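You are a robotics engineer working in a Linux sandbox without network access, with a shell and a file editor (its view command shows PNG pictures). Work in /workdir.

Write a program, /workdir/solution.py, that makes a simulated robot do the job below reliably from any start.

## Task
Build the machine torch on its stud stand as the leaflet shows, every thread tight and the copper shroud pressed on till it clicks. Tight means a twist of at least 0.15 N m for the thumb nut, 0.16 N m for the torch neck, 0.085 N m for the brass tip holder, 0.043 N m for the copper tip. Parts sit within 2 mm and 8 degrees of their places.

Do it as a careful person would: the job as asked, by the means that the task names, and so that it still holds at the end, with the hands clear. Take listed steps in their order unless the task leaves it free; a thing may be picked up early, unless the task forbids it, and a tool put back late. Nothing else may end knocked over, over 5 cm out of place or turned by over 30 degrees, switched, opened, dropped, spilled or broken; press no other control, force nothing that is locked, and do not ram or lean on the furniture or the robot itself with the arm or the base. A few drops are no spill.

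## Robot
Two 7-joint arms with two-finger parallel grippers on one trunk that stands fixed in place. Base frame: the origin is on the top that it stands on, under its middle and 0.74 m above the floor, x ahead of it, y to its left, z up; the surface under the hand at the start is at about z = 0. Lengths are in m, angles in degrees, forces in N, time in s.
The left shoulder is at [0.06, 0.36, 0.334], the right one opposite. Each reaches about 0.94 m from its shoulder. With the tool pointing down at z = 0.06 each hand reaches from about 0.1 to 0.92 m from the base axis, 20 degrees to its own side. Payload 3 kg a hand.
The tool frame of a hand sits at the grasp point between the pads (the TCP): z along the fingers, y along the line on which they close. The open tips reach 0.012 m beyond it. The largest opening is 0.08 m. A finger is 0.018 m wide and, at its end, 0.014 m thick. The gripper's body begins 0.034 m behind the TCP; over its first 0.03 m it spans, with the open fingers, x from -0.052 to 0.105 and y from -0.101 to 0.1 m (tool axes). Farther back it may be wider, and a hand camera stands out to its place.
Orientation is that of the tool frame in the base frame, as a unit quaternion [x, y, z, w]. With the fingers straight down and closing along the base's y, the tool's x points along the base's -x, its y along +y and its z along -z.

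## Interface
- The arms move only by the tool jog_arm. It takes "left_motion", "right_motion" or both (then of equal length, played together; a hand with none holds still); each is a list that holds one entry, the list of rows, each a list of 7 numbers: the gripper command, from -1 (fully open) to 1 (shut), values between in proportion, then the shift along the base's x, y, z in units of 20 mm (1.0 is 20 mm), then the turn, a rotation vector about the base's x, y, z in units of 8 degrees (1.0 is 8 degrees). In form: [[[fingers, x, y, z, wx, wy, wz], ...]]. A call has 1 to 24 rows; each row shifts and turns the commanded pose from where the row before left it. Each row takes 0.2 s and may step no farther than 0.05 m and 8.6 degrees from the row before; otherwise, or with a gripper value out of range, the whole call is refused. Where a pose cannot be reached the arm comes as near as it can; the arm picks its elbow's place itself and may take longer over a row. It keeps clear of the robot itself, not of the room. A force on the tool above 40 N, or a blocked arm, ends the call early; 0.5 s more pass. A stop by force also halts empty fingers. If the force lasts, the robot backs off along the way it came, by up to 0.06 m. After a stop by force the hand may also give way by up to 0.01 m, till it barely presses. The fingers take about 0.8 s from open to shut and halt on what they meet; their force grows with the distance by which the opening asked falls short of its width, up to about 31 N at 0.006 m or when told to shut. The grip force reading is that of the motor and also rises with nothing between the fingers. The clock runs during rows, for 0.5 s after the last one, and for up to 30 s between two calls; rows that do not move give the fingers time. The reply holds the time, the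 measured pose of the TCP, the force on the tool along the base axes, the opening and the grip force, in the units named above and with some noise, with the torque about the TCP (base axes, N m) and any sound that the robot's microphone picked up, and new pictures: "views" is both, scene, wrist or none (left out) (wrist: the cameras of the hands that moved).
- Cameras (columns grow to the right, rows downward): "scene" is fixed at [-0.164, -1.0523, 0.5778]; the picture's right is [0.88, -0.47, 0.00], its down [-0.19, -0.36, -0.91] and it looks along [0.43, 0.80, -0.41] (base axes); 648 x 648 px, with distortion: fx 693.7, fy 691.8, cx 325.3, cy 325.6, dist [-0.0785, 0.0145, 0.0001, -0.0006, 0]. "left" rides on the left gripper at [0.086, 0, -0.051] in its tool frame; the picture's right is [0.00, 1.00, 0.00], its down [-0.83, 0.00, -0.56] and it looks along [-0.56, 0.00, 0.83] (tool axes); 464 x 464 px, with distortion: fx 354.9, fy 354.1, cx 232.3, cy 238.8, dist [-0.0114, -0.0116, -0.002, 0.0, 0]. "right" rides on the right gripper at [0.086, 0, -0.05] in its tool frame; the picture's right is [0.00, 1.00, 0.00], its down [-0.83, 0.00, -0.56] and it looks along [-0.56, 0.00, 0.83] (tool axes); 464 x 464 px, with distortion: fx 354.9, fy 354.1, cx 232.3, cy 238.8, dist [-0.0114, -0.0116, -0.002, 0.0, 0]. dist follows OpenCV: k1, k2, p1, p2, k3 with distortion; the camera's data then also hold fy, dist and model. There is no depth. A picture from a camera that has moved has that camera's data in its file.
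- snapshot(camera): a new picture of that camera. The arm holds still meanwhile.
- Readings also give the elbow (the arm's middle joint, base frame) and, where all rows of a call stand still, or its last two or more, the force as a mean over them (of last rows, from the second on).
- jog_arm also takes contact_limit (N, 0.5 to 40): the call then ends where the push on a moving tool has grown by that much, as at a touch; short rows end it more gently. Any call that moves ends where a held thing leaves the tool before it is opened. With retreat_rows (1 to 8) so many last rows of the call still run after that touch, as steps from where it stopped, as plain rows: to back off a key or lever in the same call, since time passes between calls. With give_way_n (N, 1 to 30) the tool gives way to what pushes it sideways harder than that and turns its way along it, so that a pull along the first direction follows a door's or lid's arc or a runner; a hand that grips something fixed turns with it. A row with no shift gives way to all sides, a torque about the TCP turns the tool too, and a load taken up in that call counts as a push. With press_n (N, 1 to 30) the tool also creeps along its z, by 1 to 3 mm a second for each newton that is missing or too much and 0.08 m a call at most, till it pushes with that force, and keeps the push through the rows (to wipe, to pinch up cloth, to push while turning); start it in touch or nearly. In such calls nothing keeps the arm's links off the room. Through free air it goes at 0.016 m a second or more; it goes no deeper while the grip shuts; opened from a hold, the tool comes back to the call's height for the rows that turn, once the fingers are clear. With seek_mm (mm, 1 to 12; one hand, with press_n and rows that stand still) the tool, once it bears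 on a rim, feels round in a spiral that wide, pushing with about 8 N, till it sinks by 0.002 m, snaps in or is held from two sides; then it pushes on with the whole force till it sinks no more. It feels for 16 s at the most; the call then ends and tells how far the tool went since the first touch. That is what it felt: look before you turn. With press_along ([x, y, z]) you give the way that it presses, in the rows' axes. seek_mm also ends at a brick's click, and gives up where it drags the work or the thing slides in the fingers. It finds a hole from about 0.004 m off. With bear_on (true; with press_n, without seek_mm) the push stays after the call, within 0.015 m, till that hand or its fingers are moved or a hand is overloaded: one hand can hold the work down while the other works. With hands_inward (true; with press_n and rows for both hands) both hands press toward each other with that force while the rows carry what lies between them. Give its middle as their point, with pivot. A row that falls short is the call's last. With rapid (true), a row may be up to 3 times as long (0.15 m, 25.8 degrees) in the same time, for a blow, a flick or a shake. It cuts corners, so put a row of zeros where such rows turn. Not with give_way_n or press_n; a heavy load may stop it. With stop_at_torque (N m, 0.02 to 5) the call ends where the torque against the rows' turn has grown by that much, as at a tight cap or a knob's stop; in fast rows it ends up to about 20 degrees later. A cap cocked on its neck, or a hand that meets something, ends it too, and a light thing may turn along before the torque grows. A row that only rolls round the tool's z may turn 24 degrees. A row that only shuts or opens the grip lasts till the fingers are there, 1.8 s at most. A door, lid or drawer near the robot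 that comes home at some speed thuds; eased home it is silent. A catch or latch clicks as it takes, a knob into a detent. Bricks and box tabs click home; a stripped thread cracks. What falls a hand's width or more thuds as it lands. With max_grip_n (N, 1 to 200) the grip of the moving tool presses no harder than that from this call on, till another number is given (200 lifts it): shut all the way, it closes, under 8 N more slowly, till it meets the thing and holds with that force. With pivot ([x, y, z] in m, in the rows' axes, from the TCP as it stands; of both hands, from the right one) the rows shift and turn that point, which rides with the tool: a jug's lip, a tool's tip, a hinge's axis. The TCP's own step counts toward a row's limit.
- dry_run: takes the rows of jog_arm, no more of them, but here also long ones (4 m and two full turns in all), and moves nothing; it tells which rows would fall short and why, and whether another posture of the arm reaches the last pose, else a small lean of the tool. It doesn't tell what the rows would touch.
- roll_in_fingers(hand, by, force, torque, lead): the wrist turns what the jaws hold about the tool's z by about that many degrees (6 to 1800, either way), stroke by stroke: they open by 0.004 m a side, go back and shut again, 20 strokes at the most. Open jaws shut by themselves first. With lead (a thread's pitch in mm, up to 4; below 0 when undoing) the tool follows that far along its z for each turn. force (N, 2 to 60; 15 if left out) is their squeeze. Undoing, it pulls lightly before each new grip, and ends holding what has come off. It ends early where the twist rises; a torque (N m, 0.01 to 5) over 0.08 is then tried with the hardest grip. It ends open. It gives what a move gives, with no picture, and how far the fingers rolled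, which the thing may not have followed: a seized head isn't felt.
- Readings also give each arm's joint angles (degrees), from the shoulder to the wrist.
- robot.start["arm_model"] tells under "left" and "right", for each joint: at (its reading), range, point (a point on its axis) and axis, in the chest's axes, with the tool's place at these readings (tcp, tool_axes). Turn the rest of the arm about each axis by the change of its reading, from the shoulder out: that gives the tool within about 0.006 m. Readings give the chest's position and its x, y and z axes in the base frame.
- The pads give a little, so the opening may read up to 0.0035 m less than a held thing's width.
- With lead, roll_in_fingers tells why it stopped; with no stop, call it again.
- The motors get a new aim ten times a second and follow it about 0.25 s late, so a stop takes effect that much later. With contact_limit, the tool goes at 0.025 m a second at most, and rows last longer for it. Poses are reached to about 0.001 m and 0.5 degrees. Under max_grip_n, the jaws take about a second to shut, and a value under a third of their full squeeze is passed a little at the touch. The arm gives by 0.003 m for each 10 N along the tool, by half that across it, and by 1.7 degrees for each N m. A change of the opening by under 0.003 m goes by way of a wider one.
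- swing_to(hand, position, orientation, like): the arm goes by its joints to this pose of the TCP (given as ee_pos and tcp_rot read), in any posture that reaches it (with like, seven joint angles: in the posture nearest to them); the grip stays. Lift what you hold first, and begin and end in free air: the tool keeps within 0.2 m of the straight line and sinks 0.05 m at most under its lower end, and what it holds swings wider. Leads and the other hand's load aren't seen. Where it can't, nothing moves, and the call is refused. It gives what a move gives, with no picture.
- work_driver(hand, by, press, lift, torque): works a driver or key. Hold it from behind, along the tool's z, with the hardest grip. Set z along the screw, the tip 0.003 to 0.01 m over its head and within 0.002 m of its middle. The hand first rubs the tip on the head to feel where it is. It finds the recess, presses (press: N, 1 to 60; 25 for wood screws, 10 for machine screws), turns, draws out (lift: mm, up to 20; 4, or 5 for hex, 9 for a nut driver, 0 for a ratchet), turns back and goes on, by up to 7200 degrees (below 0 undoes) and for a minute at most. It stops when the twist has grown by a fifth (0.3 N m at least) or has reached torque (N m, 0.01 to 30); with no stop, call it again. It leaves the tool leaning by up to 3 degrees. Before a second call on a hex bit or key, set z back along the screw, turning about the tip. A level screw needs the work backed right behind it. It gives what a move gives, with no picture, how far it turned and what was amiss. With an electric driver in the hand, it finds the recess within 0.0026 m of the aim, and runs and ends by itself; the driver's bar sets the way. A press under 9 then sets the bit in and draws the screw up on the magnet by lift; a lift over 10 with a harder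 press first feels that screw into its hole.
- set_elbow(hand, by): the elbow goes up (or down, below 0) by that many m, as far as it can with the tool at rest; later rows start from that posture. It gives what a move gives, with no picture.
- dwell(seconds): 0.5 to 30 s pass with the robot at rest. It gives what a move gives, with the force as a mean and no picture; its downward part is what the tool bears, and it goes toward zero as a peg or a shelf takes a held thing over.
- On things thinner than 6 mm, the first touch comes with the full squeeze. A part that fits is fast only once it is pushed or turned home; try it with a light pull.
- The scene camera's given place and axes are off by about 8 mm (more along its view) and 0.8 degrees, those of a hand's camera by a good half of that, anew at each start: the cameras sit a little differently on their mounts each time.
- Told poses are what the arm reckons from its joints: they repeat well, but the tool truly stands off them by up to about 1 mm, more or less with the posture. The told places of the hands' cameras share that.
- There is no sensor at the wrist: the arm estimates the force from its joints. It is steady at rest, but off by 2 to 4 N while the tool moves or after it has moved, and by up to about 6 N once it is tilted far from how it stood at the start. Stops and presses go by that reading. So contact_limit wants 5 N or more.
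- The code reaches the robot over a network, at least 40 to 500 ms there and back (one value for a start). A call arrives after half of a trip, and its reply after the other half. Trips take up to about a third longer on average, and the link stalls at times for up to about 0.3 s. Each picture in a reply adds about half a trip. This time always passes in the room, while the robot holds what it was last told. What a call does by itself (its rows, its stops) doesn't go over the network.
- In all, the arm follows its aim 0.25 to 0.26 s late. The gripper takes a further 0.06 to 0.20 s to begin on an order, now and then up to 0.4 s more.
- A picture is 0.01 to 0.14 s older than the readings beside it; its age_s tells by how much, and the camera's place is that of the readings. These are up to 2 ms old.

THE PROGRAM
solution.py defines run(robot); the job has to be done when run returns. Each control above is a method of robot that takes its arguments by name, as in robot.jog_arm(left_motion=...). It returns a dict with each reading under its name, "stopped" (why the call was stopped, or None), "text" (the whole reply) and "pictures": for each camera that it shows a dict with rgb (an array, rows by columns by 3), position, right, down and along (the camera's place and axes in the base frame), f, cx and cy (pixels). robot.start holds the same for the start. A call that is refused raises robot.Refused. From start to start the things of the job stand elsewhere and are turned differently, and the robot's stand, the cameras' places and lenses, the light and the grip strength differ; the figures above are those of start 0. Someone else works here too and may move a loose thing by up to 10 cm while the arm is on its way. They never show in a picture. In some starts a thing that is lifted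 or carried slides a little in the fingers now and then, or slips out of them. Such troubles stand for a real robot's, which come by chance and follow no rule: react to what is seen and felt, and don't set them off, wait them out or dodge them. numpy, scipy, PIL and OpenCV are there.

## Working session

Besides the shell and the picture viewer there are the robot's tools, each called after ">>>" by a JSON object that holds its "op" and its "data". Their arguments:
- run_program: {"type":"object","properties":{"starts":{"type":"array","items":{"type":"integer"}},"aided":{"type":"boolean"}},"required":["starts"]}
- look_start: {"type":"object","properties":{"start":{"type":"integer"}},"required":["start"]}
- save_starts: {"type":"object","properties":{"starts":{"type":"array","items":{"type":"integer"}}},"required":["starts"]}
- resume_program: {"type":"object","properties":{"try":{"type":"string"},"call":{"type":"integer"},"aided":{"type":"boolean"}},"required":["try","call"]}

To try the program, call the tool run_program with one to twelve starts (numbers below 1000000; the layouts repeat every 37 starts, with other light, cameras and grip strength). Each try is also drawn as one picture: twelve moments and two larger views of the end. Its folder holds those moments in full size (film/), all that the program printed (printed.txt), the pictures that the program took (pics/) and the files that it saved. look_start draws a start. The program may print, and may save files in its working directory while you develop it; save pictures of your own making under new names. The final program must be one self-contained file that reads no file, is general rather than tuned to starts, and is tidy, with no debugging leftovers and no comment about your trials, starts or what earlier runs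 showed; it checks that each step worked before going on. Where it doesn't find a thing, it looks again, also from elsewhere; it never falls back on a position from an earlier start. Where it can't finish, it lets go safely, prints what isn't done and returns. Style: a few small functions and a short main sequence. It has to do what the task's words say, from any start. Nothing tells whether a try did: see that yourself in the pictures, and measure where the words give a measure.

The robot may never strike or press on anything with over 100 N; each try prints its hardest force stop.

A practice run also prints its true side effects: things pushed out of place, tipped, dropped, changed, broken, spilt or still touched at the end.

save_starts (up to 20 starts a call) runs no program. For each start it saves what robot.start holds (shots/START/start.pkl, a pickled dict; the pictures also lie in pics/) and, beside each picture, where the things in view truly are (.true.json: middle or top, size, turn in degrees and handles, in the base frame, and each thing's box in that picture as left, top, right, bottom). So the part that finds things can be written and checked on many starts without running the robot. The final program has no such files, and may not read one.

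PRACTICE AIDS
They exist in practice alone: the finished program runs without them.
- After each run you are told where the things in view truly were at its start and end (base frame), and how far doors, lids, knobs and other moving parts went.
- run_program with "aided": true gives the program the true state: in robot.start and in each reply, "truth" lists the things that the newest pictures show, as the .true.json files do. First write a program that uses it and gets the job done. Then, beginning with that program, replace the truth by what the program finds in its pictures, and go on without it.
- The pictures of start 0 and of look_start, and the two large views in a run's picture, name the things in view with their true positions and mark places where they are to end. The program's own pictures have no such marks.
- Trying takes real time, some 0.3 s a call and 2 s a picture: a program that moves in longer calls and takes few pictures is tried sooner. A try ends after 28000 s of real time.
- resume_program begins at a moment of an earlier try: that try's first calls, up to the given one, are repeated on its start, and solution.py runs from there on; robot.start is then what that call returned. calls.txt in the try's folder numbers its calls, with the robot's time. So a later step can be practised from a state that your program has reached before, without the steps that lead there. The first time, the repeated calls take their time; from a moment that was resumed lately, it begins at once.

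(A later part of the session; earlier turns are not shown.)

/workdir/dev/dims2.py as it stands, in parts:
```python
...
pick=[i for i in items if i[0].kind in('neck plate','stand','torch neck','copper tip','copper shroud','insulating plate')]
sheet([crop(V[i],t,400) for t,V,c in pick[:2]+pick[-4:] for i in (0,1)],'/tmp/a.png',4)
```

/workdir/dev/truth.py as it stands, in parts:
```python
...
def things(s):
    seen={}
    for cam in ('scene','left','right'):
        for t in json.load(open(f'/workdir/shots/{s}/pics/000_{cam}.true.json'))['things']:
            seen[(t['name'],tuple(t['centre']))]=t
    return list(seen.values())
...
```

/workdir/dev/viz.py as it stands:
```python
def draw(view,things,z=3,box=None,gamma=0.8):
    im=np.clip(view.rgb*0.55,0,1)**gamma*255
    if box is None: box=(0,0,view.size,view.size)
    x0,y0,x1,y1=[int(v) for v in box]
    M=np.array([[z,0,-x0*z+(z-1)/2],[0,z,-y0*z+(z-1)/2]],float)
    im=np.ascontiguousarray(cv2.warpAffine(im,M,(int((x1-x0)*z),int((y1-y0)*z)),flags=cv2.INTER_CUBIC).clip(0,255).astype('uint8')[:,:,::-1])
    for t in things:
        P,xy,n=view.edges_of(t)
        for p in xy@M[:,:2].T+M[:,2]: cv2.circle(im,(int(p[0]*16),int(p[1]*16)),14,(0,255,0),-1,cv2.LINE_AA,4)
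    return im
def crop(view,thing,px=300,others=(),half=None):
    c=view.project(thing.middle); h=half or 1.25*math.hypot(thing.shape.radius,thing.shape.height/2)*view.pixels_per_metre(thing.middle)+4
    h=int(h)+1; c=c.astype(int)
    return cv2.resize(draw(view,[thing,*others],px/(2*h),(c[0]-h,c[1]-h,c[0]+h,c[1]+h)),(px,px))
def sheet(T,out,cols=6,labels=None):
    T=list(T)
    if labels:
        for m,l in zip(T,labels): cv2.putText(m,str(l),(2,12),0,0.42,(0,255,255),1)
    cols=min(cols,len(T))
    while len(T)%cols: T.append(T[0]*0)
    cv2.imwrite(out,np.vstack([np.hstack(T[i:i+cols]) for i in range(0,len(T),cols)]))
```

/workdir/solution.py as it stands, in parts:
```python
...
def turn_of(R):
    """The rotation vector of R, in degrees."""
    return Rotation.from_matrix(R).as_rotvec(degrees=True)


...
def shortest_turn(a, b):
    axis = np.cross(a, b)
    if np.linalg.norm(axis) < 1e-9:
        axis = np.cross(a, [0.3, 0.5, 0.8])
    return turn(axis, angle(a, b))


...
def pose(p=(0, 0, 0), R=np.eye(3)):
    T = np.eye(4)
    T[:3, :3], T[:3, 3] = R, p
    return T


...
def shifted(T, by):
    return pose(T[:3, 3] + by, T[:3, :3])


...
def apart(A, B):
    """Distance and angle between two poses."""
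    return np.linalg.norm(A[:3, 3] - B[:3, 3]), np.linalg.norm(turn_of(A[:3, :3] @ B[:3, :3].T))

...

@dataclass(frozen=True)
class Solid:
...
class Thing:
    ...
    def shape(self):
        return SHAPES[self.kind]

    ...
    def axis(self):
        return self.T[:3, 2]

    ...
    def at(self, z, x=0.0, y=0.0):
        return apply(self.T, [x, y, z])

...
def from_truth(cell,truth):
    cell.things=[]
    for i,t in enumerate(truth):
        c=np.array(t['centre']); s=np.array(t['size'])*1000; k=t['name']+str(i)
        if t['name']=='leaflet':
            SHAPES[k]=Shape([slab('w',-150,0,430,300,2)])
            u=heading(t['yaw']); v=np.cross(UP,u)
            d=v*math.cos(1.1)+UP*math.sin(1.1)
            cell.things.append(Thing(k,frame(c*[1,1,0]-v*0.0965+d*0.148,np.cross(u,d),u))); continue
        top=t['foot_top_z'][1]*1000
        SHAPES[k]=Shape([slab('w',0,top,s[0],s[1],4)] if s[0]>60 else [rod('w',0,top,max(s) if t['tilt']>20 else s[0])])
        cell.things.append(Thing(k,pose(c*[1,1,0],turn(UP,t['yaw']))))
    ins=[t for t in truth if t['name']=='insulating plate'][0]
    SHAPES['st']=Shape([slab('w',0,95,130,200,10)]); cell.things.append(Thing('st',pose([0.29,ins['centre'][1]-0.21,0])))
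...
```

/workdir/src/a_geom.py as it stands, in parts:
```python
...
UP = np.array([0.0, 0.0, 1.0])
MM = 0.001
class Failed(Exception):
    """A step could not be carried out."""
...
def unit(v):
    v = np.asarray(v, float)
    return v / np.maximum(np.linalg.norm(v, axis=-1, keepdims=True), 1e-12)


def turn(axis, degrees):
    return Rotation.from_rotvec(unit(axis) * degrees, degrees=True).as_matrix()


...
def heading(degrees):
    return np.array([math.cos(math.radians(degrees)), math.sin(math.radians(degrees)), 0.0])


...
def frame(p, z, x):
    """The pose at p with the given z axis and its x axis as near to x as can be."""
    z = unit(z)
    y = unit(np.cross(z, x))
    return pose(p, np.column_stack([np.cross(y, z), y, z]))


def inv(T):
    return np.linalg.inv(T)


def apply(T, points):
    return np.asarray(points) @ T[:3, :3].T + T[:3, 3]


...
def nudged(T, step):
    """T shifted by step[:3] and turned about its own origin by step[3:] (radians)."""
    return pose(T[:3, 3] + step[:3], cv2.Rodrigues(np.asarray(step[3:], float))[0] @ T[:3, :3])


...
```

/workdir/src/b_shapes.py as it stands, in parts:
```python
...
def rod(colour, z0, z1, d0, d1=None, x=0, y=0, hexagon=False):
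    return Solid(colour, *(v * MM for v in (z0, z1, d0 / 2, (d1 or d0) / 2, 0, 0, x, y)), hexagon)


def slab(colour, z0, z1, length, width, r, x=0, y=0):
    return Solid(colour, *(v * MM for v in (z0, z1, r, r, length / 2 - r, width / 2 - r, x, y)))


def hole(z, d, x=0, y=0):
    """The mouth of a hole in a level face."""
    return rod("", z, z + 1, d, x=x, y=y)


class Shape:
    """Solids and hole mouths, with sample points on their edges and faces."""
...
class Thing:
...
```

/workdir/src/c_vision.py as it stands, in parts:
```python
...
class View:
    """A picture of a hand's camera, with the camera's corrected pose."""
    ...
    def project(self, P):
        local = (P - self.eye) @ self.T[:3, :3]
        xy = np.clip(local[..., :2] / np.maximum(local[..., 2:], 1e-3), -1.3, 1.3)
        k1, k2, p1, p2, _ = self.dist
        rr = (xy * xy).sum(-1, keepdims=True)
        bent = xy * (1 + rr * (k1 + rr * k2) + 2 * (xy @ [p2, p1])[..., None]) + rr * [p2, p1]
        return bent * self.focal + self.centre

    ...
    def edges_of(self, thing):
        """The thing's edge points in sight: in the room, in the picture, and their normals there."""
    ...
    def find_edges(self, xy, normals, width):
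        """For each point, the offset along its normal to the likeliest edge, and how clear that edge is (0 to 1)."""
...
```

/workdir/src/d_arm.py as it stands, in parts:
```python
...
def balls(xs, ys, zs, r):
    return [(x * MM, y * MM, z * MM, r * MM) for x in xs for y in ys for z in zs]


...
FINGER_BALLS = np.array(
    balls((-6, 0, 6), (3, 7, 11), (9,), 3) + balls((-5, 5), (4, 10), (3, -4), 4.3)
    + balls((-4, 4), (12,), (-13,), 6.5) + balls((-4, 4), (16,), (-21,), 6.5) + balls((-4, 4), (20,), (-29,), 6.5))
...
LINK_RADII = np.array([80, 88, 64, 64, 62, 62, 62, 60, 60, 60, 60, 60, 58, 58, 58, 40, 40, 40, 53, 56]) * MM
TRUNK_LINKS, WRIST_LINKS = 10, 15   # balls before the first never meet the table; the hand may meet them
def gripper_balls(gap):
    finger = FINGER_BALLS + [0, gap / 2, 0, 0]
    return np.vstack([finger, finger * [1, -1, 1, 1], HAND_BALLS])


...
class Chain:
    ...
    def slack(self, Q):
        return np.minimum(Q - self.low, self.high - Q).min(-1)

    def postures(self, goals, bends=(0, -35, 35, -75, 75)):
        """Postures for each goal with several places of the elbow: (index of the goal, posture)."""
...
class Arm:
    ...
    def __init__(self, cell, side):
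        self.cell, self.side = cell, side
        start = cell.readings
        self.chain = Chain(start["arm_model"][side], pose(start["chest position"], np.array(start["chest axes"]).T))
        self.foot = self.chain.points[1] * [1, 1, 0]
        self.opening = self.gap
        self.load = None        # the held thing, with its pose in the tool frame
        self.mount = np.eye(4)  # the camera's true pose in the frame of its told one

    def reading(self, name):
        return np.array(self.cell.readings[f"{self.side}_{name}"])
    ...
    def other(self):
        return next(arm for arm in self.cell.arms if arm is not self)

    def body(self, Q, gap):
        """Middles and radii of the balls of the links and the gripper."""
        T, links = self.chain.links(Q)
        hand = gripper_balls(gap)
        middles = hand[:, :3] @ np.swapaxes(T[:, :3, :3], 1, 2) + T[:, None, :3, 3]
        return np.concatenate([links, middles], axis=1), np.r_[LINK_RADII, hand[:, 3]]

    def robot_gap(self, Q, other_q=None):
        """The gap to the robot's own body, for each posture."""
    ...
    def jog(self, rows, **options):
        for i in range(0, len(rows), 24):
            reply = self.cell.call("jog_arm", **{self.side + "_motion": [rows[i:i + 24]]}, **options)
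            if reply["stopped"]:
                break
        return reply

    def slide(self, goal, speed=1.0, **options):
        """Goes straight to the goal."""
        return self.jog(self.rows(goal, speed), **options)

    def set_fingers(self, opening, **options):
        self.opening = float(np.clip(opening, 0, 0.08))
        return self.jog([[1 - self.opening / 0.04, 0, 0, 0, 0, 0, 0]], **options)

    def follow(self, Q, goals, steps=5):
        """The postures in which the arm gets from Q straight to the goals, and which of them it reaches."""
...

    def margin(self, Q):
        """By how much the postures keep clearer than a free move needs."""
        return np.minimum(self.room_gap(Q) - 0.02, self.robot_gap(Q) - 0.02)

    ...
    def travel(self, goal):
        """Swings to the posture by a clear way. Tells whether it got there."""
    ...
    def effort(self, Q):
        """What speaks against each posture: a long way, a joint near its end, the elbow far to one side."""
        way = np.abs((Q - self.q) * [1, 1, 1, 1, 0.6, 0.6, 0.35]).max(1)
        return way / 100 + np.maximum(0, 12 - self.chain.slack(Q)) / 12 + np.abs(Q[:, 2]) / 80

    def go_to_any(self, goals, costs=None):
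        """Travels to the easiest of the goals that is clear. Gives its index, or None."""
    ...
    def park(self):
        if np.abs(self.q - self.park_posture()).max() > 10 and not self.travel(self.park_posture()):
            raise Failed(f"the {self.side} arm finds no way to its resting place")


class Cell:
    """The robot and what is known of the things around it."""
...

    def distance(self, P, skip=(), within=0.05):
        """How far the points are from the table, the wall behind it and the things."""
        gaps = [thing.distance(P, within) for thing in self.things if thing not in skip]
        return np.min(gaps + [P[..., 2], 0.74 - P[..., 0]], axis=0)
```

```bash
cd /workdir && cat >> src/b_shapes.py <<'E'


STUDS = (-48.15, 48.15)
POCKETS = [(x, y) for x in (-19, 19) for y in (-11.55, 11.55)]


def plate(colour, z0, z1):
    return slab(colour, z0, z1, 122.3, 50.2, 20.4)


def stud_holes(z):
    return [hole(z, 6.4, x) for x in STUDS]


def tube(colour, height, outside, bore):
    return Shape([rod(colour, 0, height, outside)], [hole(0, bore), hole(height, bore)])


SHAPES = {
    "stand": Shape([slab("blue", 0, 8, 169.2, 79.2, 9), plate("steel", 8, 21.3)]
                   + [rod("steel", 21.3, 84.7, 5.9, x=x) for x in STUDS]
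                   + [rod("steel", 8, 11, 11, x=x, y=y) for x in (-74.3, 74.3) for y in (-29.2, 29.2)]),
    "insulating plate": Shape([plate("brown", 0, 7.8)], stud_holes(7.8)),
    "spring housing": Shape([plate("steel", 0, 16)], stud_holes(16) + [hole(16, 12.6, x, y) for x, y in POCKETS]),
    "die spring": tube("yellow", 23, 11.4, 7.5),
    "neck plate": Shape([plate("black", 12, 21.6), rod("black", 21.6, 24, 25), rod("brass", 24, 37, 11.6)]
                        + [rod("black", 0, 12, 7, x=x, y=y) for x, y in POCKETS], stud_holes(21.6)),
    "thumb nut": Shape([rod("steel", 0, 4.8, 13.7), rod("steel", 4.8, 14.1, 21.9)], [hole(0, 6.3), hole(14.1, 6.3)]),
    "torch neck": Shape([rod("brass", 0, 16.5, 28.6), rod("black", 16.5, 61.4, 17.4), rod("steel", 61.4, 67.6, 27.1),
                         rod("brass", 67.6, 83.9, 7.7)], [hole(0, 12.5)]),
    "insulator ring": tube("red", 8.1, 19.7, 8.4),
    "brass tip holder": Shape([rod("brass", 0, 24, 12.9, hexagon=True)], [hole(0, 8.2), hole(24, 6)]),
    "gas diffuser": tube("white", 19.5, 20.7, 15.2),
    "copper tip": Shape([rod("copper", 0, 6.7, 5.6), rod("copper", 6.7, 22.1, 9.9), rod("copper", 22.1, 28.9, 9.9, 5.6)]),
    "copper shroud": Shape([rod("copper", 0, 37.9, 27.1), rod("copper", 37.9, 58.1, 27.1, 19.7)],
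                           [hole(0, 23), hole(58.1, 14.9)]),
    "leaflet": Shape([slab("white", 0, 150, 300, 450, 2)]),
    "room over the table": Shape([slab("", 0, 110, 700, 1600, 2), slab("", 110, 290, 300, 1200, 2, x=270)]),
}
E
cat > src/e_eyes.py <<'E'

# ------------------------------------------------------------------ looking

CAMERA = frame([0.0861, 0, -0.0501], [-0.5626, 0, 0.8267], [0, 1, 0])   # in the tool frame


def sight(bearing, dip):
    return heading(bearing) * math.cos(math.radians(dip)) - UP * math.sin(math.radians(dip))


def viewpoint(target, bearing, dip, distance, roll=0):
    """The tool pose whose camera looks at the target along that bearing and dip."""
    along = sight(bearing, dip)
    return frame(target - distance * along, along, turn(along, roll) @ heading(bearing - 90) * -1) @ inv(CAMERA)


def look(arm):
    """A picture of the arm's camera, with the robot's own parts masked."""
    view = View(arm.cell.call("snapshot", camera=arm.side)["pictures"][arm.side], arm.mount, arm.white)
    for each in arm.cell.arms:
        P, r = each.body(each.q, each.gap, each.T)
        local = apply(inv(view.T), P[0])
        for point, radius, (x, y, depth) in zip(P[0], r, local):
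            if depth > 1.3 * radius and max(abs(x), abs(y)) < 0.7 * depth + radius:
                centre = view.project(point).round().astype(int).tolist()
                cv2.circle(view.free, centre, round((radius + MM) * view.focal[0] / depth), 0, -1)
    view.arm = arm
    return view


def marks(view):
    """Rays (camera frame) and descriptors of the marks of print in the view."""
    grey = np.clip(view.rgb[..., 1] * 150 / np.percentile(view.rgb[..., 1], 90), 0, 255).astype(np.uint8)
    points, descriptors = cv2.SIFT_create(contrastThreshold=0.02, enable_precise_upscale=True).detectAndCompute(
        grey, (view.free > 0).astype(np.uint8))
    if len(points) < 2:
        return np.zeros((0, 3)), np.zeros((0, 128), np.float32)
    return view.rays([p.pt for p in points]) @ view.T[:3, :3], descriptors


def shared_marks(a, b):
    """Rays of the marks on one plane that both views show."""
    pairs = [(m[0].queryIdx, m[0].trainIdx) for m in cv2.BFMatcher().knnMatch(a[1], b[1], k=2)
             if len(m) == 2 and m[0].distance < 0.75 * m[1].distance]
    if len(pairs) < 20:
        return np.zeros((2, 0, 3))
    rays = np.array([a[0][[i for i, _ in pairs]], b[0][[j for _, j in pairs]]])
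    good = cv2.findHomography(rays[0, :, :2].copy(), rays[1, :, :2].copy(), cv2.RANSAC, 1 / 355)[1][:, 0] > 0
    return rays[:, good & (good.sum() >= 18)]


def solve_print(views, matches, arms):
    """Corrects the cameras' mounts so that the print lies on one plane in all views. Gives its points and normal."""
    def on_plane(x):
        mounts = {arm: nudged(np.eye(4), x[6 * k:6 * k + 6]) for k, arm in enumerate(arms)}
        cameras = [view.told @ mounts[view.arm] for view in views]
        points, errors = [], [x[:12] / np.tile(np.repeat([0.01, 0.02], 3), 2)]
        for i, j, (a, b) in matches:
            rays, eye = a @ cameras[i][:3, :3].T, cameras[i][:3, 3]
            points.append(eye + rays * ((1 - eye @ x[12:]) / (rays @ x[12:]))[:, None])
            seen = apply(inv(cameras[j]), points[-1])
            errors.append(355 * (seen[:, :2] / seen[:, 2:] - b[:, :2]).ravel() * min(1, 6 / math.sqrt(len(a))))
        return np.concatenate(errors), np.vstack(points), mounts

    x = least_squares(lambda x: on_plane(x)[0], np.r_[np.zeros(12), 1.9, 0, -1], loss="soft_l1", x_scale="jac").x
    _, points, mounts = on_plane(x)
    for arm in arms:
        arm.mount = mounts[arm]
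    for view in views:
        view.T = view.told @ view.arm.mount
    return points, unit(x[12:])


def read_leaflet(cell):
    """Both cameras look at the leaflet from all round: that tells how they sit on the hands, and where it stands."""
    views, found, matches = [], [], []
    target = np.array([0.58, 0.0, 0.12])
    for arm in cell.arms:
        outward = np.sign(arm.foot[1])
        for bearing, dip, distance, roll, aside in ((0, 40, 0.42, 0, 0), (-25, 40, 0.40, 70, 0), (10, 45, 0.27, 0, 0.08),
                                                    (-35, 45, 0.30, -70, -0.08), (0, 50, 0.26, 90, -0.08),
                                                    (20, 40, 0.38, -90, 0.05), (-10, 62, 0.3, 180, 0)):
            goals = [viewpoint(target + [0, aside * outward, 0], bearing * outward, dip + more, distance + back, roll * outward)
                     for more in (0, 10, 20) for back in (0, 0.05, 0.1)]
            if arm.go_to_any(goals, np.arange(9) / 2) is None:
                continue
            views.append(look(arm))
            found.append(marks(views[-1]))
            matches += [(len(found) - 1, j, shared_marks(found[-1], found[j])) for j in range(len(found) - 1)]
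            matches = [match for match in matches if match[2].size]
            if len(views) <= 3 and matches:
                rays = matches[-1][2][0] @ views[matches[-1][0]].T[:3, :3].T
                eye = views[matches[-1][0]].eye
                target[1] = np.median(eye[1] + rays[:, 1] * (target[0] - eye[0]) / rays[:, 0])
        arm.park()
    if any(sum(views[i].arm is arm for i, _, _ in matches) < 4 for arm in cell.arms):
        raise Failed("the leaflet is not in sight")
    points, normal = solve_print(views, matches, cell.arms)
    across = unit(np.cross(UP, normal))
    middle = np.median(points, axis=0)
    middle += across * (np.percentile(points @ across, [0.5, 99.5]).mean() - middle @ across)
    slope = np.cross(normal, across)
    return Thing("leaflet", frame(middle + slope * (0.13 - middle[2]) / slope[2], normal, slope)), views
E
python3 - <<'E'
import re
p='/workdir/src/d_arm.py'; s=open(p).read()
s=s.replace('''    def body(self, Q, gap):
        """Middles and radii of the balls of the links and the gripper."""
        T, links = self.chain.links(Q)
        hand''','''    def body(self, Q, gap, tool=None):
        """Middles and radii of the balls of the links and the gripper."""
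        T, links = self.chain.links(Q)
        T = T if tool is None else tool[None]
        hand''')
s=s.replace('''        self.mount = np.eye(4)  # the camera's true pose in the frame of its told one
''','''        self.mount = np.eye(4)  # the camera's true pose in the frame of its told one
        self.white = np.full(3, 130.0)
''')
open(p,'w').write(s)
E
cat > dev/harness.py <<'E'

# ---- development harness
import pickle as _pk, time as _tm, os as _os, sys as _sys, traceback as _tb
np.set_printoptions(precision=4,suppress=True,linewidth=220)
class Logged:
    def __init__(s,robot,n=0):
        s._r=robot; s.Refused=robot.Refused; s.start=robot.start; s.n=n; s.t0=_tm.time(); s.f=open('calls.pkl','wb'); s.txt=open('log.txt','w',buffering=1)
        _pk.dump(('start',{},dict(robot.start),n),s.f); globals()['note']=s.note
    def note(s,*a): print(*a,file=s.txt)
    def __getattr__(s,name):
        fn=getattr(s._r,name)
        def call(**kw):
            short={k:(f'{len(v[0])}x{np.round(v[0][0],3).tolist()}' if k.endswith('motion') else np.round(v,3).tolist() if isinstance(v,(list,float)) else v) for k,v in kw.items() if k!='orientation'}
            if name=='swing_to': short=kw['hand']+str(np.round(kw['like']).astype(int).tolist())
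            try: r=fn(**kw)
            except s.Refused as e:
                s.note(f'#- {name} {short} REFUSED {e}'); raise
            s.n+=1
            _pk.dump((name,kw,dict(r),s.n),s.f); s.f.flush()
            h=kw.get('hand') or ('left' if 'left_motion' in kw else 'right' if 'right_motion' in kw else None)
            o=''
            if h and name!='dry_run' or name=='dwell':
                for h in ([h] if h else ['left','right']):
                    o+=f" p={r.get(h+'_ee_pos')} F={r.get(h+'_wrist_force')} M={r.get(h+'_moment')} g={r.get(h+'_finger_gap')} {r.get(h+'_grasp_force')}N"
            extra={k:v for k,v in r.items() if k not in('text','pictures','truth','time_s','stopped','arm_model','taken') and not k.startswith(('left_','right_','chest','left joints','right joints'))}
            more=[l for l in r['text'].split('\n') if l.strip() and not l.startswith(('time_s','left_','right_','chest')) and l.split(':')[0] not in extra] if name!='snapshot' else ''
            s.note(f"#{s.n} t={r.get('time_s')} rt={_tm.time()-s.t0:.0f} {name} {short}{o} {('STOP '+str(r['stopped'])) if r['stopped'] else ''} {extra or ''} {more or ''}")
            return r
        return call
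class _P(_pk.Pickler):
    def persistent_id(s,o):
        if isinstance(o,Logged): return 'robot'
        if isinstance(o,type) and globals().get(o.__name__) is o and o.__module__==Cell.__module__: return o.__name__
    def reducer_override(s,o):
        if type(o).__module__==Cell.__module__ and not isinstance(o,(type,Logged)): return (getattr,(type(o),'_blank')) and (_np_call,(type(o),),o.__dict__)
        return NotImplemented
import copyreg as _cr
def _np_call(c): return _cr._reconstructor(c,object,None)
class _P(_pk.Pickler):
    def persistent_id(s,o):
        if isinstance(o,Logged): return 'robot'
        if isinstance(o,type) and globals().get(o.__name__) is o and o.__module__==Cell.__module__: return o.__name__
    def reducer_override(s,o):
        if not isinstance(o,(type,Logged)) and globals().get(type(o).__name__) is type(o) and type(o).__module__==Cell.__module__: return (_cr._reconstructor,(type(o),object,None),o.__dict__)
        return NotImplemented
def checkpoint(cell,name,**extra):
    with open(f'state_{cell.robot.n}.pkl','wb') as f: _P(f).dump((cell,extra))
    cell.robot.note('CHECKPOINT',name,cell.robot.n)
def restore(robot,run,n):
    class U(_pk.Unpickler):
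        def persistent_load(s,k): return robot if k=='robot' else globals()[k]
    return U(open(f'/workdir/runs/{run}/state_{n}.pkl','rb')).load()
E
python3 - <<'E'
p='/workdir/dev/harness.py'; s=open(p).read()
a=s.index('class _P('); b=s.index('import copyreg'); c=s.index('def _np_call'); d=s.index('class _P(',c)
s=s[:a]+s[b:c]+s[d:]
open(p,'w').write(s)
E
cat > dev/load.py <<'E'
import pickle,re,numpy as np
def calls(run):
    f=open(f'/workdir/runs/{run}/calls.pkl','rb'); L=[]
    while True:
        try: L.append(pickle.load(f))
        except (EOFError,pickle.UnpicklingError): return L
def shots(run):
    "snapshots: (call number, tag line, side, picture, readings)"
    L=calls(run); tags={}; tag=''
    for l in open(f'/workdir/runs/{run}/log.txt'):
        m=re.match(r'#(\d+) ',l)
        if m: tags[int(m.group(1))]=tag
        elif not l.startswith('#'): tag=l.strip()
    rd={}; out=[]
    for n,c in enumerate(L):
        name,kw,r=c[:3]
        if len(c)>3: n=c[3]
        if isinstance(r,str): continue
        rd={**rd,**r}
        if name=='snapshot': out.append((n,tags.get(n,''),kw['camera'],r['pictures'][kw['camera']],rd))
    return out
E
python3 - <<'E'
import sys; sys.path.insert(0,'/workdir/dev')
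exec(''.join(open('/workdir/src/'+f).read() for f in ('a_geom.py','b_shapes.py','c_vision.py','d_arm.py','e_eyes.py')))
np.set_printoptions(precision=3,suppress=True)
print(CAMERA)
print(viewpoint(np.array([0.5,0,0.1]),0,56,0.3))
print(viewpoint(np.array([0.5,0,0.1]),0,56,0.3)@CAMERA)
E
```

```text
[[ 0.    -0.827 -0.563  0.086]
 [ 1.     0.     0.     0.   ]
 [ 0.    -0.563  0.827 -0.05 ]
 [ 0.     0.     0.     1.   ]]
[[-1.    -0.    -0.004  0.418]
 [-0.     1.    -0.     0.   ]
 [ 0.004 -0.    -1.     0.298]
 [ 0.     0.     0.     1.   ]]
[[-0.     0.829  0.559  0.332]
 [ 1.     0.     0.     0.   ]
 [-0.     0.559 -0.829  0.349]
 [ 0.     0.     0.     1.   ]]
```

```bash
cd /workdir && sed -i 's/turn(along, roll) @ heading(bearing - 90) \* -1/turn(along, roll) @ heading(bearing + 90)/' src/e_eyes.py && python3 - <<'E'
p='/workdir/src/d_arm.py'; s=open(p).read()
s=s.replace('''    balls((-6, 0, 6), (3, 7, 11), (9,), 3) + balls''','''    balls((-6, 0, 6), (3, 7, 11), (9,), 3) + balls((-8, 0, 8), (0.5,), (11.5,), 0.5) + balls''')
s=s.replace('''    def margin(self, Q):''','''    def ways_down(self, goals, rise, gap, skip):
        """Postures from which the arm goes straight down by rise to the goals: (index of the goal, posture, cost)."""
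        index, Q = self.chain.postures(goals)
        if len(Q):
            above = goals[index].copy()
            above[:, 2, 3] += rise
            trail, good = self.follow(Q, above, 3)
            index, Q, top = index[good], Q[good], trail[good, -1]
        if not len(Q):
            return index, Q, np.zeros(0)
        links = self.chain.links(Q)[1][:, TRUNK_LINKS:]
        room = (self.cell.distance(links, skip, 0.1) - LINK_RADII[TRUNK_LINKS:]).min(1)
        near = np.minimum(self.robot_gap(Q), self.robot_gap(top))
        cost = self.effort(top) + np.maximum(0, 12 - self.chain.slack(Q)) / 6 + np.maximum(0, 0.04 - near) * 50
        good = (room > 0.008) & (near > 0.012) & (self.chain.slack(Q) > 3)
        return index[good], top[good], cost[good]

    def margin(self, Q):''')
s=s.replace('''    def distance(self, P, skip=(), within=0.05):''','''    def hand_gap(self, tools, gap, skip=(), within=0.012):
        """How near a gripper with that opening comes to the table and the things, at each of the tool poses."""
        hand = gripper_balls(gap)
        P = hand[:, :3] @ np.swapaxes(tools[:, :3, :3], 1, 2) + tools[:, None, :3, 3]
        small = hand[:, 3] < 0.01
        return np.minimum(within, np.minimum(
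            (self.distance(P[:, small], skip, within + 0.007) - hand[small, 3]).min(1),
            (self.distance(P[:, ~small], skip, within + 0.05) - hand[~small, 3]).min(1) - 0.002))

    def distance(self, P, skip=(), within=0.05):''')
open(p,'w').write(s)
E
cat > dev/e4.py <<'E'

DOWN=np.diag([-1.0,1,-1])
TCPZ={'insulating plate':13,'spring housing':15,'neck plate':25,'die spring':28,'thumb nut':17.5,'torch neck':66,'insulator ring':13,'brass tip holder':20,'gas diffuser':18,'copper tip':21,'copper shroud':30}
WIDTH={'insulating plate':50.2,'spring housing':50.2,'neck plate':50.2,'die spring':11.4,'thumb nut':21.9,'torch neck':27.1,'insulator ring':19.7,'brass tip holder':12.9,'gas diffuser':20.7,'copper tip':9.9,'copper shroud':27.1}
def from_truth(cell,truth):
    for t in truth:
        c=np.array(t['centre']); s=np.array(t['size'])*1000; k=t['name']
        if k=='leaflet': continue
        if 'board' in k:
            SHAPES[k]=Shape([slab('blue',0,12,s[0],s[1],6)]); cell.things.append(Thing(k,pose(c*[1,1,0],turn(UP,t['yaw'])))); continue
        cell.things.append(Thing(k,pose([c[0],c[1],t['foot_top_z'][0]],turn(UP,t['yaw']))))
    ins=[t for t in truth if t['name']=='insulating plate'][0]
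    cell.things.append(Thing('stand',pose([0.29,ins['centre'][1]-0.195,0],turn(UP,90))))
def support(t,views):
    s=0
    for v in views:
        P,xy,n=v.edges_of(t)
        if len(P)>4:
            o,c=v.find_edges(xy,n,2); s+=(c*np.exp(-o**2)-0.3).sum()
    return s
def close_ups(arm,target,dist,n=2,dips=(50,60,70)):
    V=[];B=[]
    for i in range(n):
        opts=[(b,d,dd) for b in range(0,360,30) for d in dips for dd in (0,0.03) if all(abs((b-o+180)%360-180)>=60 for o in B)]
        k=arm.go_to_any([viewpoint(target,b,d,dist+dd) for b,d,dd in opts],[abs(d-dips[0])/30+dd*30 for b,d,dd in opts])
        if k is None: break
        B.append(opts[k][0]); V.append(look(arm))
    return V
def show(t): return f"{t.kind} {(t.T[:3,3]*1000).round(2)} axis {t.axis.round(4)} yaw {math.degrees(math.atan2(t.T[1,0],t.T[0,0])):.2f}"
def pick(cell,arm,t):
    big='plate' in t.kind or 'housing' in t.kind
    note('LOOK',t.kind); V=close_ups(arm,t.middle,0.19 if big else 0.15)
    H=[fit(Thing(t.kind,t.T@pose(R=turn(UP,a))),V,(8,5,3,3,2,2,1.5)) for a in ((0,15,30,45) if 'holder' in t.kind else (0,))]
    f=max(H,key=lambda h:support(h,V)); note('truth',show(t)); note('fit',show(f)); t.T=f.T
    t.T=pose(f.middle,shortest_turn(f.axis,UP)@f.T[:3,:3])@pose([0,0,-t.shape.height/2])
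    w=WIDTH[t.kind]*MM; gap=min(0.08,w+0.012)
    yaws=(0,180) if big else range(0,360,60) if 'holder' in t.kind else range(0,360,15)
    G=np.array([pose(R=turn(UP,y+(90 if 'holder' in t.kind else 0)))@pose([-0.014 if big and 'neck' not in t.kind else 0,0,TCPZ[t.kind]*MM],DOWN) for y in yaws])
    tools=t.T@G; room=cell.hand_gap(tools,gap,[t]); ok=np.flatnonzero(room>0.0002)
    index,Q,cost=arm.ways_down(tools[ok],0.05,gap,[t]); cost=cost+(0.012-room[ok][index])*150
    arm.set_fingers(gap)
    for k in np.argsort(cost)[:4]:
        if arm.travel(Q[k]): break
    else: raise Failed('no grasp')
    goal=tools[ok][index[k]]; note('GRASP',room[ok][index[k]]); v=look(arm); note('pre',show(fit(t,[v],spread=(.005,.005,1e-4,1e-3,1e-3,.1))))
    arm.slide(shifted(goal,0.006*UP)); arm.slide(goal,contact_limit=8)
    arm.set_fingers(0,max_grip_n=200 if big or 'neck' in t.kind else 15)
    cell.things.remove(t); arm.load=Thing(t.kind,inv(arm.T)@t.T); arm.load.T[1,3]=0
    look(arm); arm.slide(shifted(arm.T,0.06*UP)); note('HELD',show(arm.load)); look(arm)
def watch(arm,point,bearings=None):
    opts=[(b,d,r,dist) for b in range(0,360,20) for d in (20,30,40) for r in (0,180) for dist in (0.16,0.2,0.26)]
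    y=arm.other.T[:3,1]
    k=arm.go_to_any([viewpoint(point,b,d,dist,r) for b,d,r,dist in opts],[d/20+dist*20+abs(abs(heading(b)@y)-0.8)*3 for b,d,r,dist in opts])
    note('WATCH',None if k is None else opts[k]); look(arm)
def hover(cell,arm,D,rise,yaws):
    tools=np.array([D@pose(R=turn(UP,y))@inv(arm.load.T) for y in yaws]); gap=arm.gap+0.006
    room=np.min([cell.hand_gap(np.array([shifted(T,h*UP) for T in tools]),gap) for h in (0,0.01,0.02,0.03)],axis=0); note('room',room*1000)
    ok=np.flatnonzero(room>min(0.0002,room.max()-1e-5))
    index,Q,cost=arm.ways_down(tools[ok],rise,gap,[]); cost=cost+(0.012-room[ok][index])*300
    for k in np.argsort(cost)[:4]:
        if arm.travel(Q[k]): return tools[ok][index[k]]
    raise Failed('no way')
def settle(arm,goal):
    for i in range(3):
        arm.slide(goal); d,a=apart(arm.T,goal)
        if d<0.0003 and a<0.2: break
    note('settled',(arm.T[:3,3]-goal[:3,3])*1000,turn_of(arm.T[:3,:3]@goal[:3,:3].T))
def run(robot):
    robot=Logged(robot); cell=Cell(robot); truth=robot.start['truth']; L,R=cell.arms
    cell.things=[Thing('room over the table',pose([0.45,0,0]))]
    for arm in cell.arms: arm.park()
    note('CAL'); leaflet,views=read_leaflet(cell)
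    note(leaflet.T,[t for t in truth if t['name']=='leaflet'])
    for arm in cell.arms: note(arm.side,arm.mount[:3,3]*1000,turn_of(arm.mount[:3,:3]))
    cell.things=[leaflet]; from_truth(cell,truth); stand=cell.things[-1]
    V={}
    for arm in (R,L):
        note('STAND'); V[arm]=close_ups(arm,stand.at(0.04),0.2,4,(45,55,65))
        if arm is R: arm.park()
    A=V[R]+V[L]
    H=[fit(Thing('stand',pose([dx,dy,0])@stand.T@pose(R=turn(UP,a))),A[:2],(12,8,5),(0.02,0.02,1e-4,1e-3,1e-3,0.3)) for dx in np.arange(-.03,.031,.015) for dy in np.arange(-.03,.031,.015) for a in (-7,0,7)]
    stand.T=fit(max(H,key=lambda h:support(h,A[:2])),A).T; note('both',show(stand))
    for arm in cell.arms: note(arm.side,show(fit(stand,V[arm])))
    stand.T=fit(stand,V[L]).T; stand.T[:3,:3]=shortest_turn(stand.axis,UP)@stand.T[:3,:3]
    checkpoint(cell,'surveyed')
    t=[t for t in cell.things if t.kind=='insulating plate'][0]; pick(cell,L,t)
    D=stand.T@pose([0,0,0.0213]); goal=hover(cell,L,D,0.085,(0,180))
    settle(L,shifted(goal,0.066*UP)); look(L); watch(R,stand.at(0.085))
    checkpoint(cell,'hover',goal=goal)
    r=L.slide(goal,contact_limit=6); look(L); look(R)
    if r['stopped']:
        L.jog([[1,0,0,0,0,0,0]]*2,press_n=8,seek_mm=3); look(L); look(R)
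        L.slide(shifted(L.T,(goal[2,3]-L.T[2,3])*UP),contact_limit=6); look(L); look(R)
    L.set_fingers(0.062); L.slide(shifted(L.T,0.06*UP)); look(L); look(R)
    checkpoint(cell,'done')
E
cat > mk.sh <<'E'
#!/bin/bash
cd /workdir; cat src/*.py dev/harness.py "$@" > solution.py; python3 -m py_compile solution.py && rm -rf __pycache__
E
chmod +x mk.sh; ./mk.sh dev/e4.py
```

```text
(no output)
```

>>> {"op": "run_program", "data": {"starts": [24], "aided": true}}

```text
start 24: the program crashed; ended at 172 s after 83 calls; force stops 0; side effects: none; picture: runs/007_start24/film.png
truly, at the start (base frame, m): insulating plate middle [0.26, 0.215, 0.023], turned -90.0 degrees; spring housing middle [0.17, 0.107, 0.008], turned 95.0 degrees; die spring middle [0.367, 0.13, 0.012], turned 51.0 degrees; die spring middle [0.485, 0.312, 0.012], turned -151.0 degrees; die spring middle [0.365, 0.439, 0.012], turned 25.0 degrees; die spring middle [0.249, 0.441, 0.012], turned 112.0 degrees; neck plate middle [0.335, 0.269, 0.031], turned -84.0 degrees; insulator ring middle [0.186, 0.001, 0.005], turned 175.0 degrees; gas diffuser middle [0.369, -0.297, 0.022], turned 152.0 degrees; thumb nut middle [0.352, -0.052, 0.008], turned -20.0 degrees; thumb nut middle [0.43, -0.044, 0.008], turned 2.0 degrees; torch neck middle [0.191, -0.06, 0.043], turned -162.0 degrees; brass tip holder middle [0.413, -0.263, 0.024], turned -171.0 degrees; copper tip middle [0.189, -0.147, 0.015], turned -98.0 degrees; copper shroud middle [0.189, -0.24, 0.029], turned -60.0 degrees; leaflet middle [0.635, 0.037, 0.133], turned -94.0 degrees
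truly, at the end (base frame, m): insulating plate middle [0.26, 0.215, 0.023], turned -90.0 degrees; spring housing middle [0.17, 0.107, 0.008], turned 95.0 degrees; die spring middle [0.367, 0.13, 0.012], turned 51.0 degrees; die spring middle [0.365, 0.439, 0.012], turned 25.0 degrees; neck plate middle [0.335, 0.269, 0.031], turned -84.0 degrees; insulator ring middle [0.186, 0.001, 0.005], turned 175.0 degrees; gas diffuser middle [0.369, -0.297, 0.022], turned 152.0 degrees; thumb nut middle [0.352, -0.052, 0.008], turned -20.0 degrees; thumb nut middle [0.43, -0.044, 0.008], turned 2.0 degrees; torch neck middle [0.191, -0.06, 0.043], turned -162.0 degrees; brass tip holder middle [0.413, -0.263, 0.024], turned -171.0 degrees; copper tip middle [0.189, -0.147, 0.015], turned -98.0 degrees; copper shroud middle [0.189, -0.24, 0.029], turned -60.0 degrees; blue plate board middle [0.342, 0.269, 0.013], turned -90.0 degrees; leaflet middle [0.635, 0.037, 0.133], turned -94.0 degrees
Traceback (most recent call last):
  File "solution.py", line 936, in run
    t=[t for t in cell.things if t.kind=='insulating plate'][0]; pick(cell,L,t)
                                                                 ~~~~^^^^^^^^^^
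  File "solution.py", line 894, in pick
    else: raise Failed('no grasp')
          ^^^^^^^^^^^^^^^^^^^^^^^^
<run_path>.Failed: no grasp
```

```bash
cd /workdir && grep -v swing_to runs/007_start24/log.txt | grep -v snapshot | cut -c1-300; grep -c swing runs/007_start24/log.txt; tail -5 runs/007_start24/log.txt | cut -c1-200
```

```text
CAL
[[ 0.4986 -0.0784  0.8633  0.609 ]
 [-0.0392 -0.9969 -0.0679  0.0465]
 [ 0.8659  0.     -0.5002  0.13  ]
 [ 0.      0.      0.      1.    ]] [{'name': 'leaflet', 'centre': [0.635, 0.037, 0.133], 'size': [0.42, 0.193, 0.265], 'yaw': -94.0, 'tilt': 0, 'foot_top_z': [0.0, 0.265]}]
left [-3.8796  3.6329  1.5158] [-0.2789  0.3356  0.4456]
right [ 0.9619  0.7349 -8.7677] [ 0.0069 -0.2063  0.1754]
STAND
STAND
both stand [290.45  20.66   0.11] axis [-0.0066 -0.0005  1.    ] yaw 90.04
left stand [290.46  21.02  -0.11] axis [-0.0066 -0.0026  1.    ] yaw 90.01
right stand [290.44  20.4    0.37] axis [-0.0065  0.001   1.    ] yaw 90.06
CHECKPOINT surveyed 71
LOOK insulating plate
truth insulating plate [260. 215.  19.] axis [0. 0. 1.] yaw -90.00
fit insulating plate [260.46 215.3   18.65] axis [-0.0015 -0.0012  1.    ] yaw -90.12
#79 t=171.5 rt=227 jog_arm {'left_motion': '1x[-0.555, 0.0, 0.0, 0.0, 0.0, 0.0, 0.0]'} p=[0.2629, 0.2094, 0.1317] F=[1.0, 0.1, 0.7] M=[0.08, 0.14, -0.04] g=0.062 0.0N   ["left joints allow a turn about the tool's z of: [50.0, -120.0]"]
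58
#77 t=169.5 rt=224 swing_to left[97, -45, -73, 169, -57, 63, 20] p=[0.2629, 0.2093, 0.1317] F=[1.2, -0.2, 0.5] M=[0.13, 0.2, -0.03] g=0.08 0.0N   
#78 t=None rt=225 snapshot {'camera': 'left'}   
truth insulating plate [260. 215.  19.] axis [0. 0. 1.] yaw -90.00
fit insulating plate [260.46 215.3   18.65] axis [-0.0015 -0.0012  1.    ] yaw -90.12
#79 t=171.5 rt=227 jog_arm {'left_motion': '1x[-0.555, 0.0, 0.0, 0.0, 0.0, 0.0, 0.0]'} p=[0.2629, 0.2094, 0.1317] F=[1.0, 0.1, 0.7] M=[0.08, 0.14, -0.04] g=0.062 0.0N   ["left joints allow a turn abou
```

```bash
cd /workdir && cat > dev/off.py <<'E'
"offline access to solution.py and saved states"
import sys,runpy,pickle,time,os; sys.path.insert(0,'/workdir/dev')
from load import *
__name__='<run_path>'
exec(compile(open('/workdir/solution.py').read().replace('@dataclass','@_dc'),'solution.py','exec')) if 0 else None
import types; sys.modules['<run_path>']=types.ModuleType('x')
exec(compile(open('/workdir/solution.py').read(),'/workdir/solution.py','exec'))
exec(open('/workdir/dev/viz.py').read())
note=print
E
sed -i '/if 0 else None/d' dev/off.py; cat > /tmp/t.py <<'E'
exec(open('/workdir/dev/off.py').read())
cell,_=restore(None,'007_start24',71); L,R=cell.arms
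for k in ('blue plate board','blue neck board'): SHAPES[k]=Shape([slab('blue',0,12,262,235,6)])
print([t.kind for t in cell.things])
t=[t for t in cell.things if t.kind=='insulating plate'][0]
G=np.array([pose(R=turn(UP,y))@pose([-0.014,0,0.013],DOWN) for y in (0,180)]); tools=t.T@G
print(cell.hand_gap(tools,0.062,[t]))
for arm in cell.arms:
    i,Q=arm.chain.postures(tools); print(i,Q,arm.robot_gap(Q),arm.chain.slack(Q))
    print(arm.ways_down(tools,0.05,0.062,[t]))
E
python3 /tmp/t.py
```

```text
['leaflet', 'insulating plate', 'spring housing', 'die spring', 'die spring', 'die spring', 'die spring', 'neck plate', 'insulator ring', 'gas diffuser', 'thumb nut', 'thumb nut', 'torch neck', 'brass tip holder', 'copper tip', 'copper shroud', 'stand']
[0.0081 0.012 ]
[] [] [] []
(array([], dtype=int64), array([], shape=(0, 7), dtype=float64), array([], dtype=float64))
[0 0 0 1 1 1 1 1] [[  71.2426   39.5841   -0.0006  109.2612    0.0045   31.1534 -198.765 ]
 [  39.6253   46.3464   32.3129  107.066   -38.834    38.0765 -174.4306]
 [  15.7969   69.8894   63.3709  103.6435  -74.3734   60.6469 -159.4809]
 [  70.3789   36.4804   -0.0005  115.4481    0.0041   28.0702  -19.6285]
 [ 103.1215   43.0193  -31.9259  113.1764   39.083    34.9116  -45.0382]
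 [  37.6244   43.014    31.9342  113.1819  -39.0854   34.9087    5.7881]
 [ 128.5691   66.9109  -62.7369  109.608    74.416    58.0961  -60.8882]
 [  12.1251   66.9871   62.8158  109.6112  -74.5002   58.171    21.6575]] [-0.0583 -0.0732 -0.0518 -0.0565 -0.0139 -0.0731 -0.0424 -0.059 ] [10.235  34.5694 29.1106 58.5519 55.9807 55.986  32.0891 32.0129]
(array([], dtype=int64), array([], shape=(0, 7), dtype=float64), array([], dtype=float64))
```

```bash
cd /workdir && python3 - <<'E'
s=open('dev/e4.py').read()
open('dev/x.py','w').write(s[:s.index('def run(robot)')])
E
cat > dev/e5.py <<'E'
def run(robot):
    robot=Logged(robot,71); cell,_=restore(robot,'007_start24',71); L,R=cell.arms
    stand=cell.things[-1]
    SHAPES['b1']=Shape([slab('blue',0,12,262,235,6)]); cell.things.append(Thing('b1',pose([0.342,0.269,0],turn(UP,-90))))
    L.park(); A,B=R,L
    t=[t for t in cell.things if t.kind=='insulating plate'][0]; pick(cell,A,t)
    D=stand.T@pose([0,0,0.0213]); goal=hover(cell,A,D,0.085,(0,180))
    settle(A,shifted(goal,0.066*UP)); look(A); watch(B,stand.at(0.085))
    checkpoint(cell,'hover',goal=goal)
    r=A.slide(goal,contact_limit=6); look(A); look(B)
    if r['stopped']:
        A.jog([[1,0,0,0,0,0,0]]*2,press_n=8,seek_mm=3); look(A); look(B)
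        A.slide(shifted(A.T,(goal[2,3]-A.T[2,3])*UP),contact_limit=6); look(A); look(B)
    A.set_fingers(0.062); A.slide(shifted(A.T,0.06*UP)); look(A); look(B)
    checkpoint(cell,'done')
E
./mk.sh dev/x.py dev/e5.py
```

```text
(no output)
```

>>> {"op": "resume_program", "data": {"try": "007_start24", "call": 71, "aided": true}}

```text
start 24: the program ran to its end; ended at 213 s after 40 calls; force stops 0; side effects: none; picture: runs/008_start24/film.png
truly, at the start (base frame, m): insulating plate middle [0.26, 0.215, 0.023], turned -90.0 degrees; spring housing middle [0.17, 0.107, 0.008], turned 95.0 degrees; die spring middle [0.367, 0.13, 0.012], turned 51.0 degrees; die spring middle [0.485, 0.312, 0.012], turned -151.0 degrees; die spring middle [0.365, 0.439, 0.012], turned 25.0 degrees; die spring middle [0.249, 0.441, 0.012], turned 112.0 degrees; neck plate middle [0.335, 0.269, 0.031], turned -84.0 degrees; insulator ring middle [0.186, 0.001, 0.005], turned 175.0 degrees; gas diffuser middle [0.369, -0.297, 0.022], turned 152.0 degrees; thumb nut middle [0.352, -0.052, 0.008], turned -20.0 degrees; thumb nut middle [0.43, -0.044, 0.008], turned 2.0 degrees; torch neck middle [0.191, -0.06, 0.043], turned -162.0 degrees; brass tip holder middle [0.413, -0.263, 0.024], turned -171.0 degrees; copper tip middle [0.189, -0.147, 0.015], turned -98.0 degrees; copper shroud middle [0.189, -0.24, 0.029], turned -60.0 degrees; leaflet middle [0.635, 0.037, 0.133], turned -94.0 degrees
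truly, at the end (base frame, m): insulating plate middle [0.29, 0.019, 0.026], turned -90.0 degrees; spring housing middle [0.17, 0.107, 0.008], turned 95.0 degrees; die spring middle [0.367, 0.13, 0.012], turned 51.0 degrees; die spring middle [0.485, 0.312, 0.012], turned -151.0 degrees; die spring middle [0.365, 0.439, 0.012], turned 25.0 degrees; die spring middle [0.249, 0.441, 0.012], turned 112.0 degrees; neck plate middle [0.335, 0.269, 0.031], turned -84.0 degrees; insulator ring middle [0.186, 0.001, 0.005], turned 175.0 degrees; thumb nut middle [0.352, -0.052, 0.008], turned -20.0 degrees; torch neck middle [0.191, -0.06, 0.043], turned -162.0 degrees; copper tip middle [0.189, -0.147, 0.015], turned -98.0 degrees; copper shroud middle [0.189, -0.24, 0.029], turned -60.0 degrees; blue plate board middle [0.343, 0.269, 0.013], turned -90.0 degrees; blue neck board middle [0.354, -0.241, 0.011], turned -93.0 degrees; leaflet middle [0.635, 0.037, 0.133], turned -94.0 degrees
```

```bash
cd /workdir && cat > dev/lg.sh <<'E'
#!/bin/bash
grep -v "swing_to \(left\|right\)\[.*N *$" /workdir/runs/$1/log.txt | sed -e "s/jog_arm //; s/'\(left\|right\)_motion': /\1 /; s/ rt=[0-9]*//; s/ t=None//; s/{'camera': '\([a-z]*\)'}/\1/; s/\"[a-z]* joints allow a turn about the tool's z of: \([^\"]*\)\"//; s/'//g" | cut -c1-${2:-330}
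E
chmod +x dev/lg.sh; dev/lg.sh 008_start24; cat > dev/sh.py <<'E'
import sys; sys.path.insert(0,'/workdir/dev')
from load import *
import cv2
run=sys.argv[1]; S=shots(run); want=[int(a) for a in sys.argv[2].split(',')] if len(sys.argv)>2 and sys.argv[2]!='all' else [s[0] for s in S]
z=float(sys.argv[3]) if len(sys.argv)>3 else 1; cols=int(sys.argv[4]) if len(sys.argv)>4 else 3
T=[]
for n,tag,side,p,rd in S:
    if n in want:
        im=(255*(p['rgb'][:,:,::-1]/255.)**0.7).astype('uint8')
        if p['down'][2]>0: im=im[::-1,::-1]
        im=cv2.resize(im,(int(464*z),)*2,interpolation=cv2.INTER_AREA if z<1 else cv2.INTER_CUBIC); cv2.putText(im,f'{n} {side}',(3,14),0,0.5,(0,255,255),1); T.append(im)
cols=min(cols,len(T))
while len(T)%cols: T.append(T[0]*0)
cv2.imwrite('/tmp/a.png',np.vstack([np.hstack(T[i:i+cols]) for i in range(0,len(T),cols)]))
E
python3 dev/sh.py 008_start24 all 0.7 4
```

```text
LOOK insulating plate
#78 snapshot right   
#80 snapshot right   
truth insulating plate [260. 215.  19.] axis [0. 0. 1.] yaw -90.00
fit insulating plate [260.34 215.24  18.82] axis [-0.0077 -0.0017  1.    ] yaw -90.02
#81 t=166.9 {right 1x[-0.555, 0.0, 0.0, 0.0, 0.0, 0.0, 0.0]} p=[0.2873, 0.2299, 0.1274] F=[0.9, -2.0, -0.2] M=[0.21, 0.08, 0.04] g=0.062 0.0N   []
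GRASP 0.007822372175506256
#83 snapshot right   
pre insulating plate [260.16 216.09  18.85] axis [-0.      0.0004  1.    ] yaw -90.02
#84 t=172.8 {right 2x[-0.555, -0.012, 0.018, -1.092, 0.005, -0.015, -0.001]} p=[0.2603, 0.2014, 0.0388] F=[1.9, -0.1, 1.1] M=[0.0, 0.04, -0.08] g=0.062 0.0N   []
#85 t=173.9 {right 1x[-0.555, 0.0, -0.009, -0.349, 0.0, 0.041, -0.022], contact_limit: 8} p=[0.2597, 0.2013, 0.0316] F=[0.2, -2.3, 0.8] M=[0.24, -0.14, -0.1] g=0.062 0.1N   []
#86 t=176.3 {right 1x[1.0, 0.0, 0.0, 0.0, 0.0, 0.0, 0.0], max_grip_n: 200} p=[0.2599, 0.2011, 0.0314] F=[0.5, -3.0, 1.1] M=[0.29, -0.07, -0.06] g=0.0493 32.9N   []
#87 snapshot right   
#88 t=178.2 {right 2x[1.0, 0.0, 0.0, 1.5, 0.0, 0.0, 0.0]} p=[0.2597, 0.2006, 0.091] F=[0.7, -0.2, -0.4] M=[0.15, 0.07, -0.06] g=0.0493 33.1N   []
HELD insulating plate [-14.15   0.    12.56] axis [ 0.0014  0.0042 -1.    ] yaw -0.39
#89 snapshot right   
room [2.5608 2.5608]
#92 t=183.6 {right 1x[1.0, -0.014, 0.049, -0.932, 0.0, -0.0, 0.003]} p=[0.2898, 0.0071, 0.1003] F=[0.5, 0.1, -0.5] M=[-0.1, -0.08, -0.04] g=0.0493 32.9N   []
#93 t=184.7 {right 1x[1.0, 0.031, -0.011, -0.027, -0.0, -0.0, -0.007]} p=[0.291, 0.0072, 0.1] F=[0.3, 0.0, -0.5] M=[-0.18, 0.01, -0.04] g=0.0493 33.0N   []
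#94 t=185.8 {right 1x[1.0, -0.029, -0.016, -0.012, -0.0, -0.0, -0.007]} p=[0.2901, 0.0071, 0.0999] F=[1.1, 0.0, -0.4] M=[-0.22, 0.12, 0.01] g=0.0493 32.9N   []
settled [-0.3221  0.2169  0.1347] [0.0001 0.0002 0.0578]
#95 snapshot right   
WATCH (220, 40, 180, 0.16)
#98 snapshot left   
CHECKPOINT hover 98
#99 t=196.4 {right 3x[1.0, 0.004, -0.004, -1.099, 0.0, -0.0, 0.001], contact_limit: 6} p=[0.2907, 0.0069, 0.0676] F=[1.5, -0.9, 0.8] M=[0.08, 0.07, -0.09] g=0.0493 32.6N STOP stopped in row 2 (right hand): the force on the tool changed by as much as was asked (hand on the other arm); the commanded pose now lies on the rows line,
#100 snapshot right   
#101 snapshot left   
#102 t=204.4 {right 2x[1, 0, 0, 0, 0, 0, 0], press_n: 8, seek_mm: 3} p=[0.29, 0.0054, 0.0359] F=[1.4, -2.4, 2.6] M=[0.12, 0.1, -0.08] g=0.0493 32.4N STOP stopped in row 2 (right hand): it sank and bears again, or is held from two sides; the commanded pose is now the measured one {the right tool went since the first touch: [-0.00
#103 snapshot right   
#104 snapshot left   
#105 t=207.0 {right 1x[1.0, 0.0, 0.0, -0.107, 0.0, 0.0, 0.0], contact_limit: 6} p=[0.2901, 0.0054, 0.0359] F=[0.5, -2.3, 2.0] M=[0.1, 0.01, -0.05] g=0.0493 32.6N STOP stopped in row 1 (right hand): the force on the tool changed by as much as was asked (hand on the other arm); the commanded pose now lies on the rows line, as far 
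#106 snapshot right   
#107 snapshot left   
#108 t=209.9 {right 1x[-0.55, 0.0, 0.0, 0.0, 0.0, 0.0, 0.0]} p=[0.29, 0.0054, 0.0358] F=[1.0, -2.6, 1.4] M=[0.2, 0.01, -0.07] g=0.0623 0.1N   []
#109 t=212.0 {right 2x[-0.55, 0.0, 0.0, 1.5, 0.0, 0.0, 0.0]} p=[0.29, 0.0059, 0.0955] F=[0.2, -1.6, -0.6] M=[0.1, -0.03, 0.03] g=0.0623 0.1N   []
#110 snapshot right   
#111 snapshot left   
CHECKPOINT done 111
```

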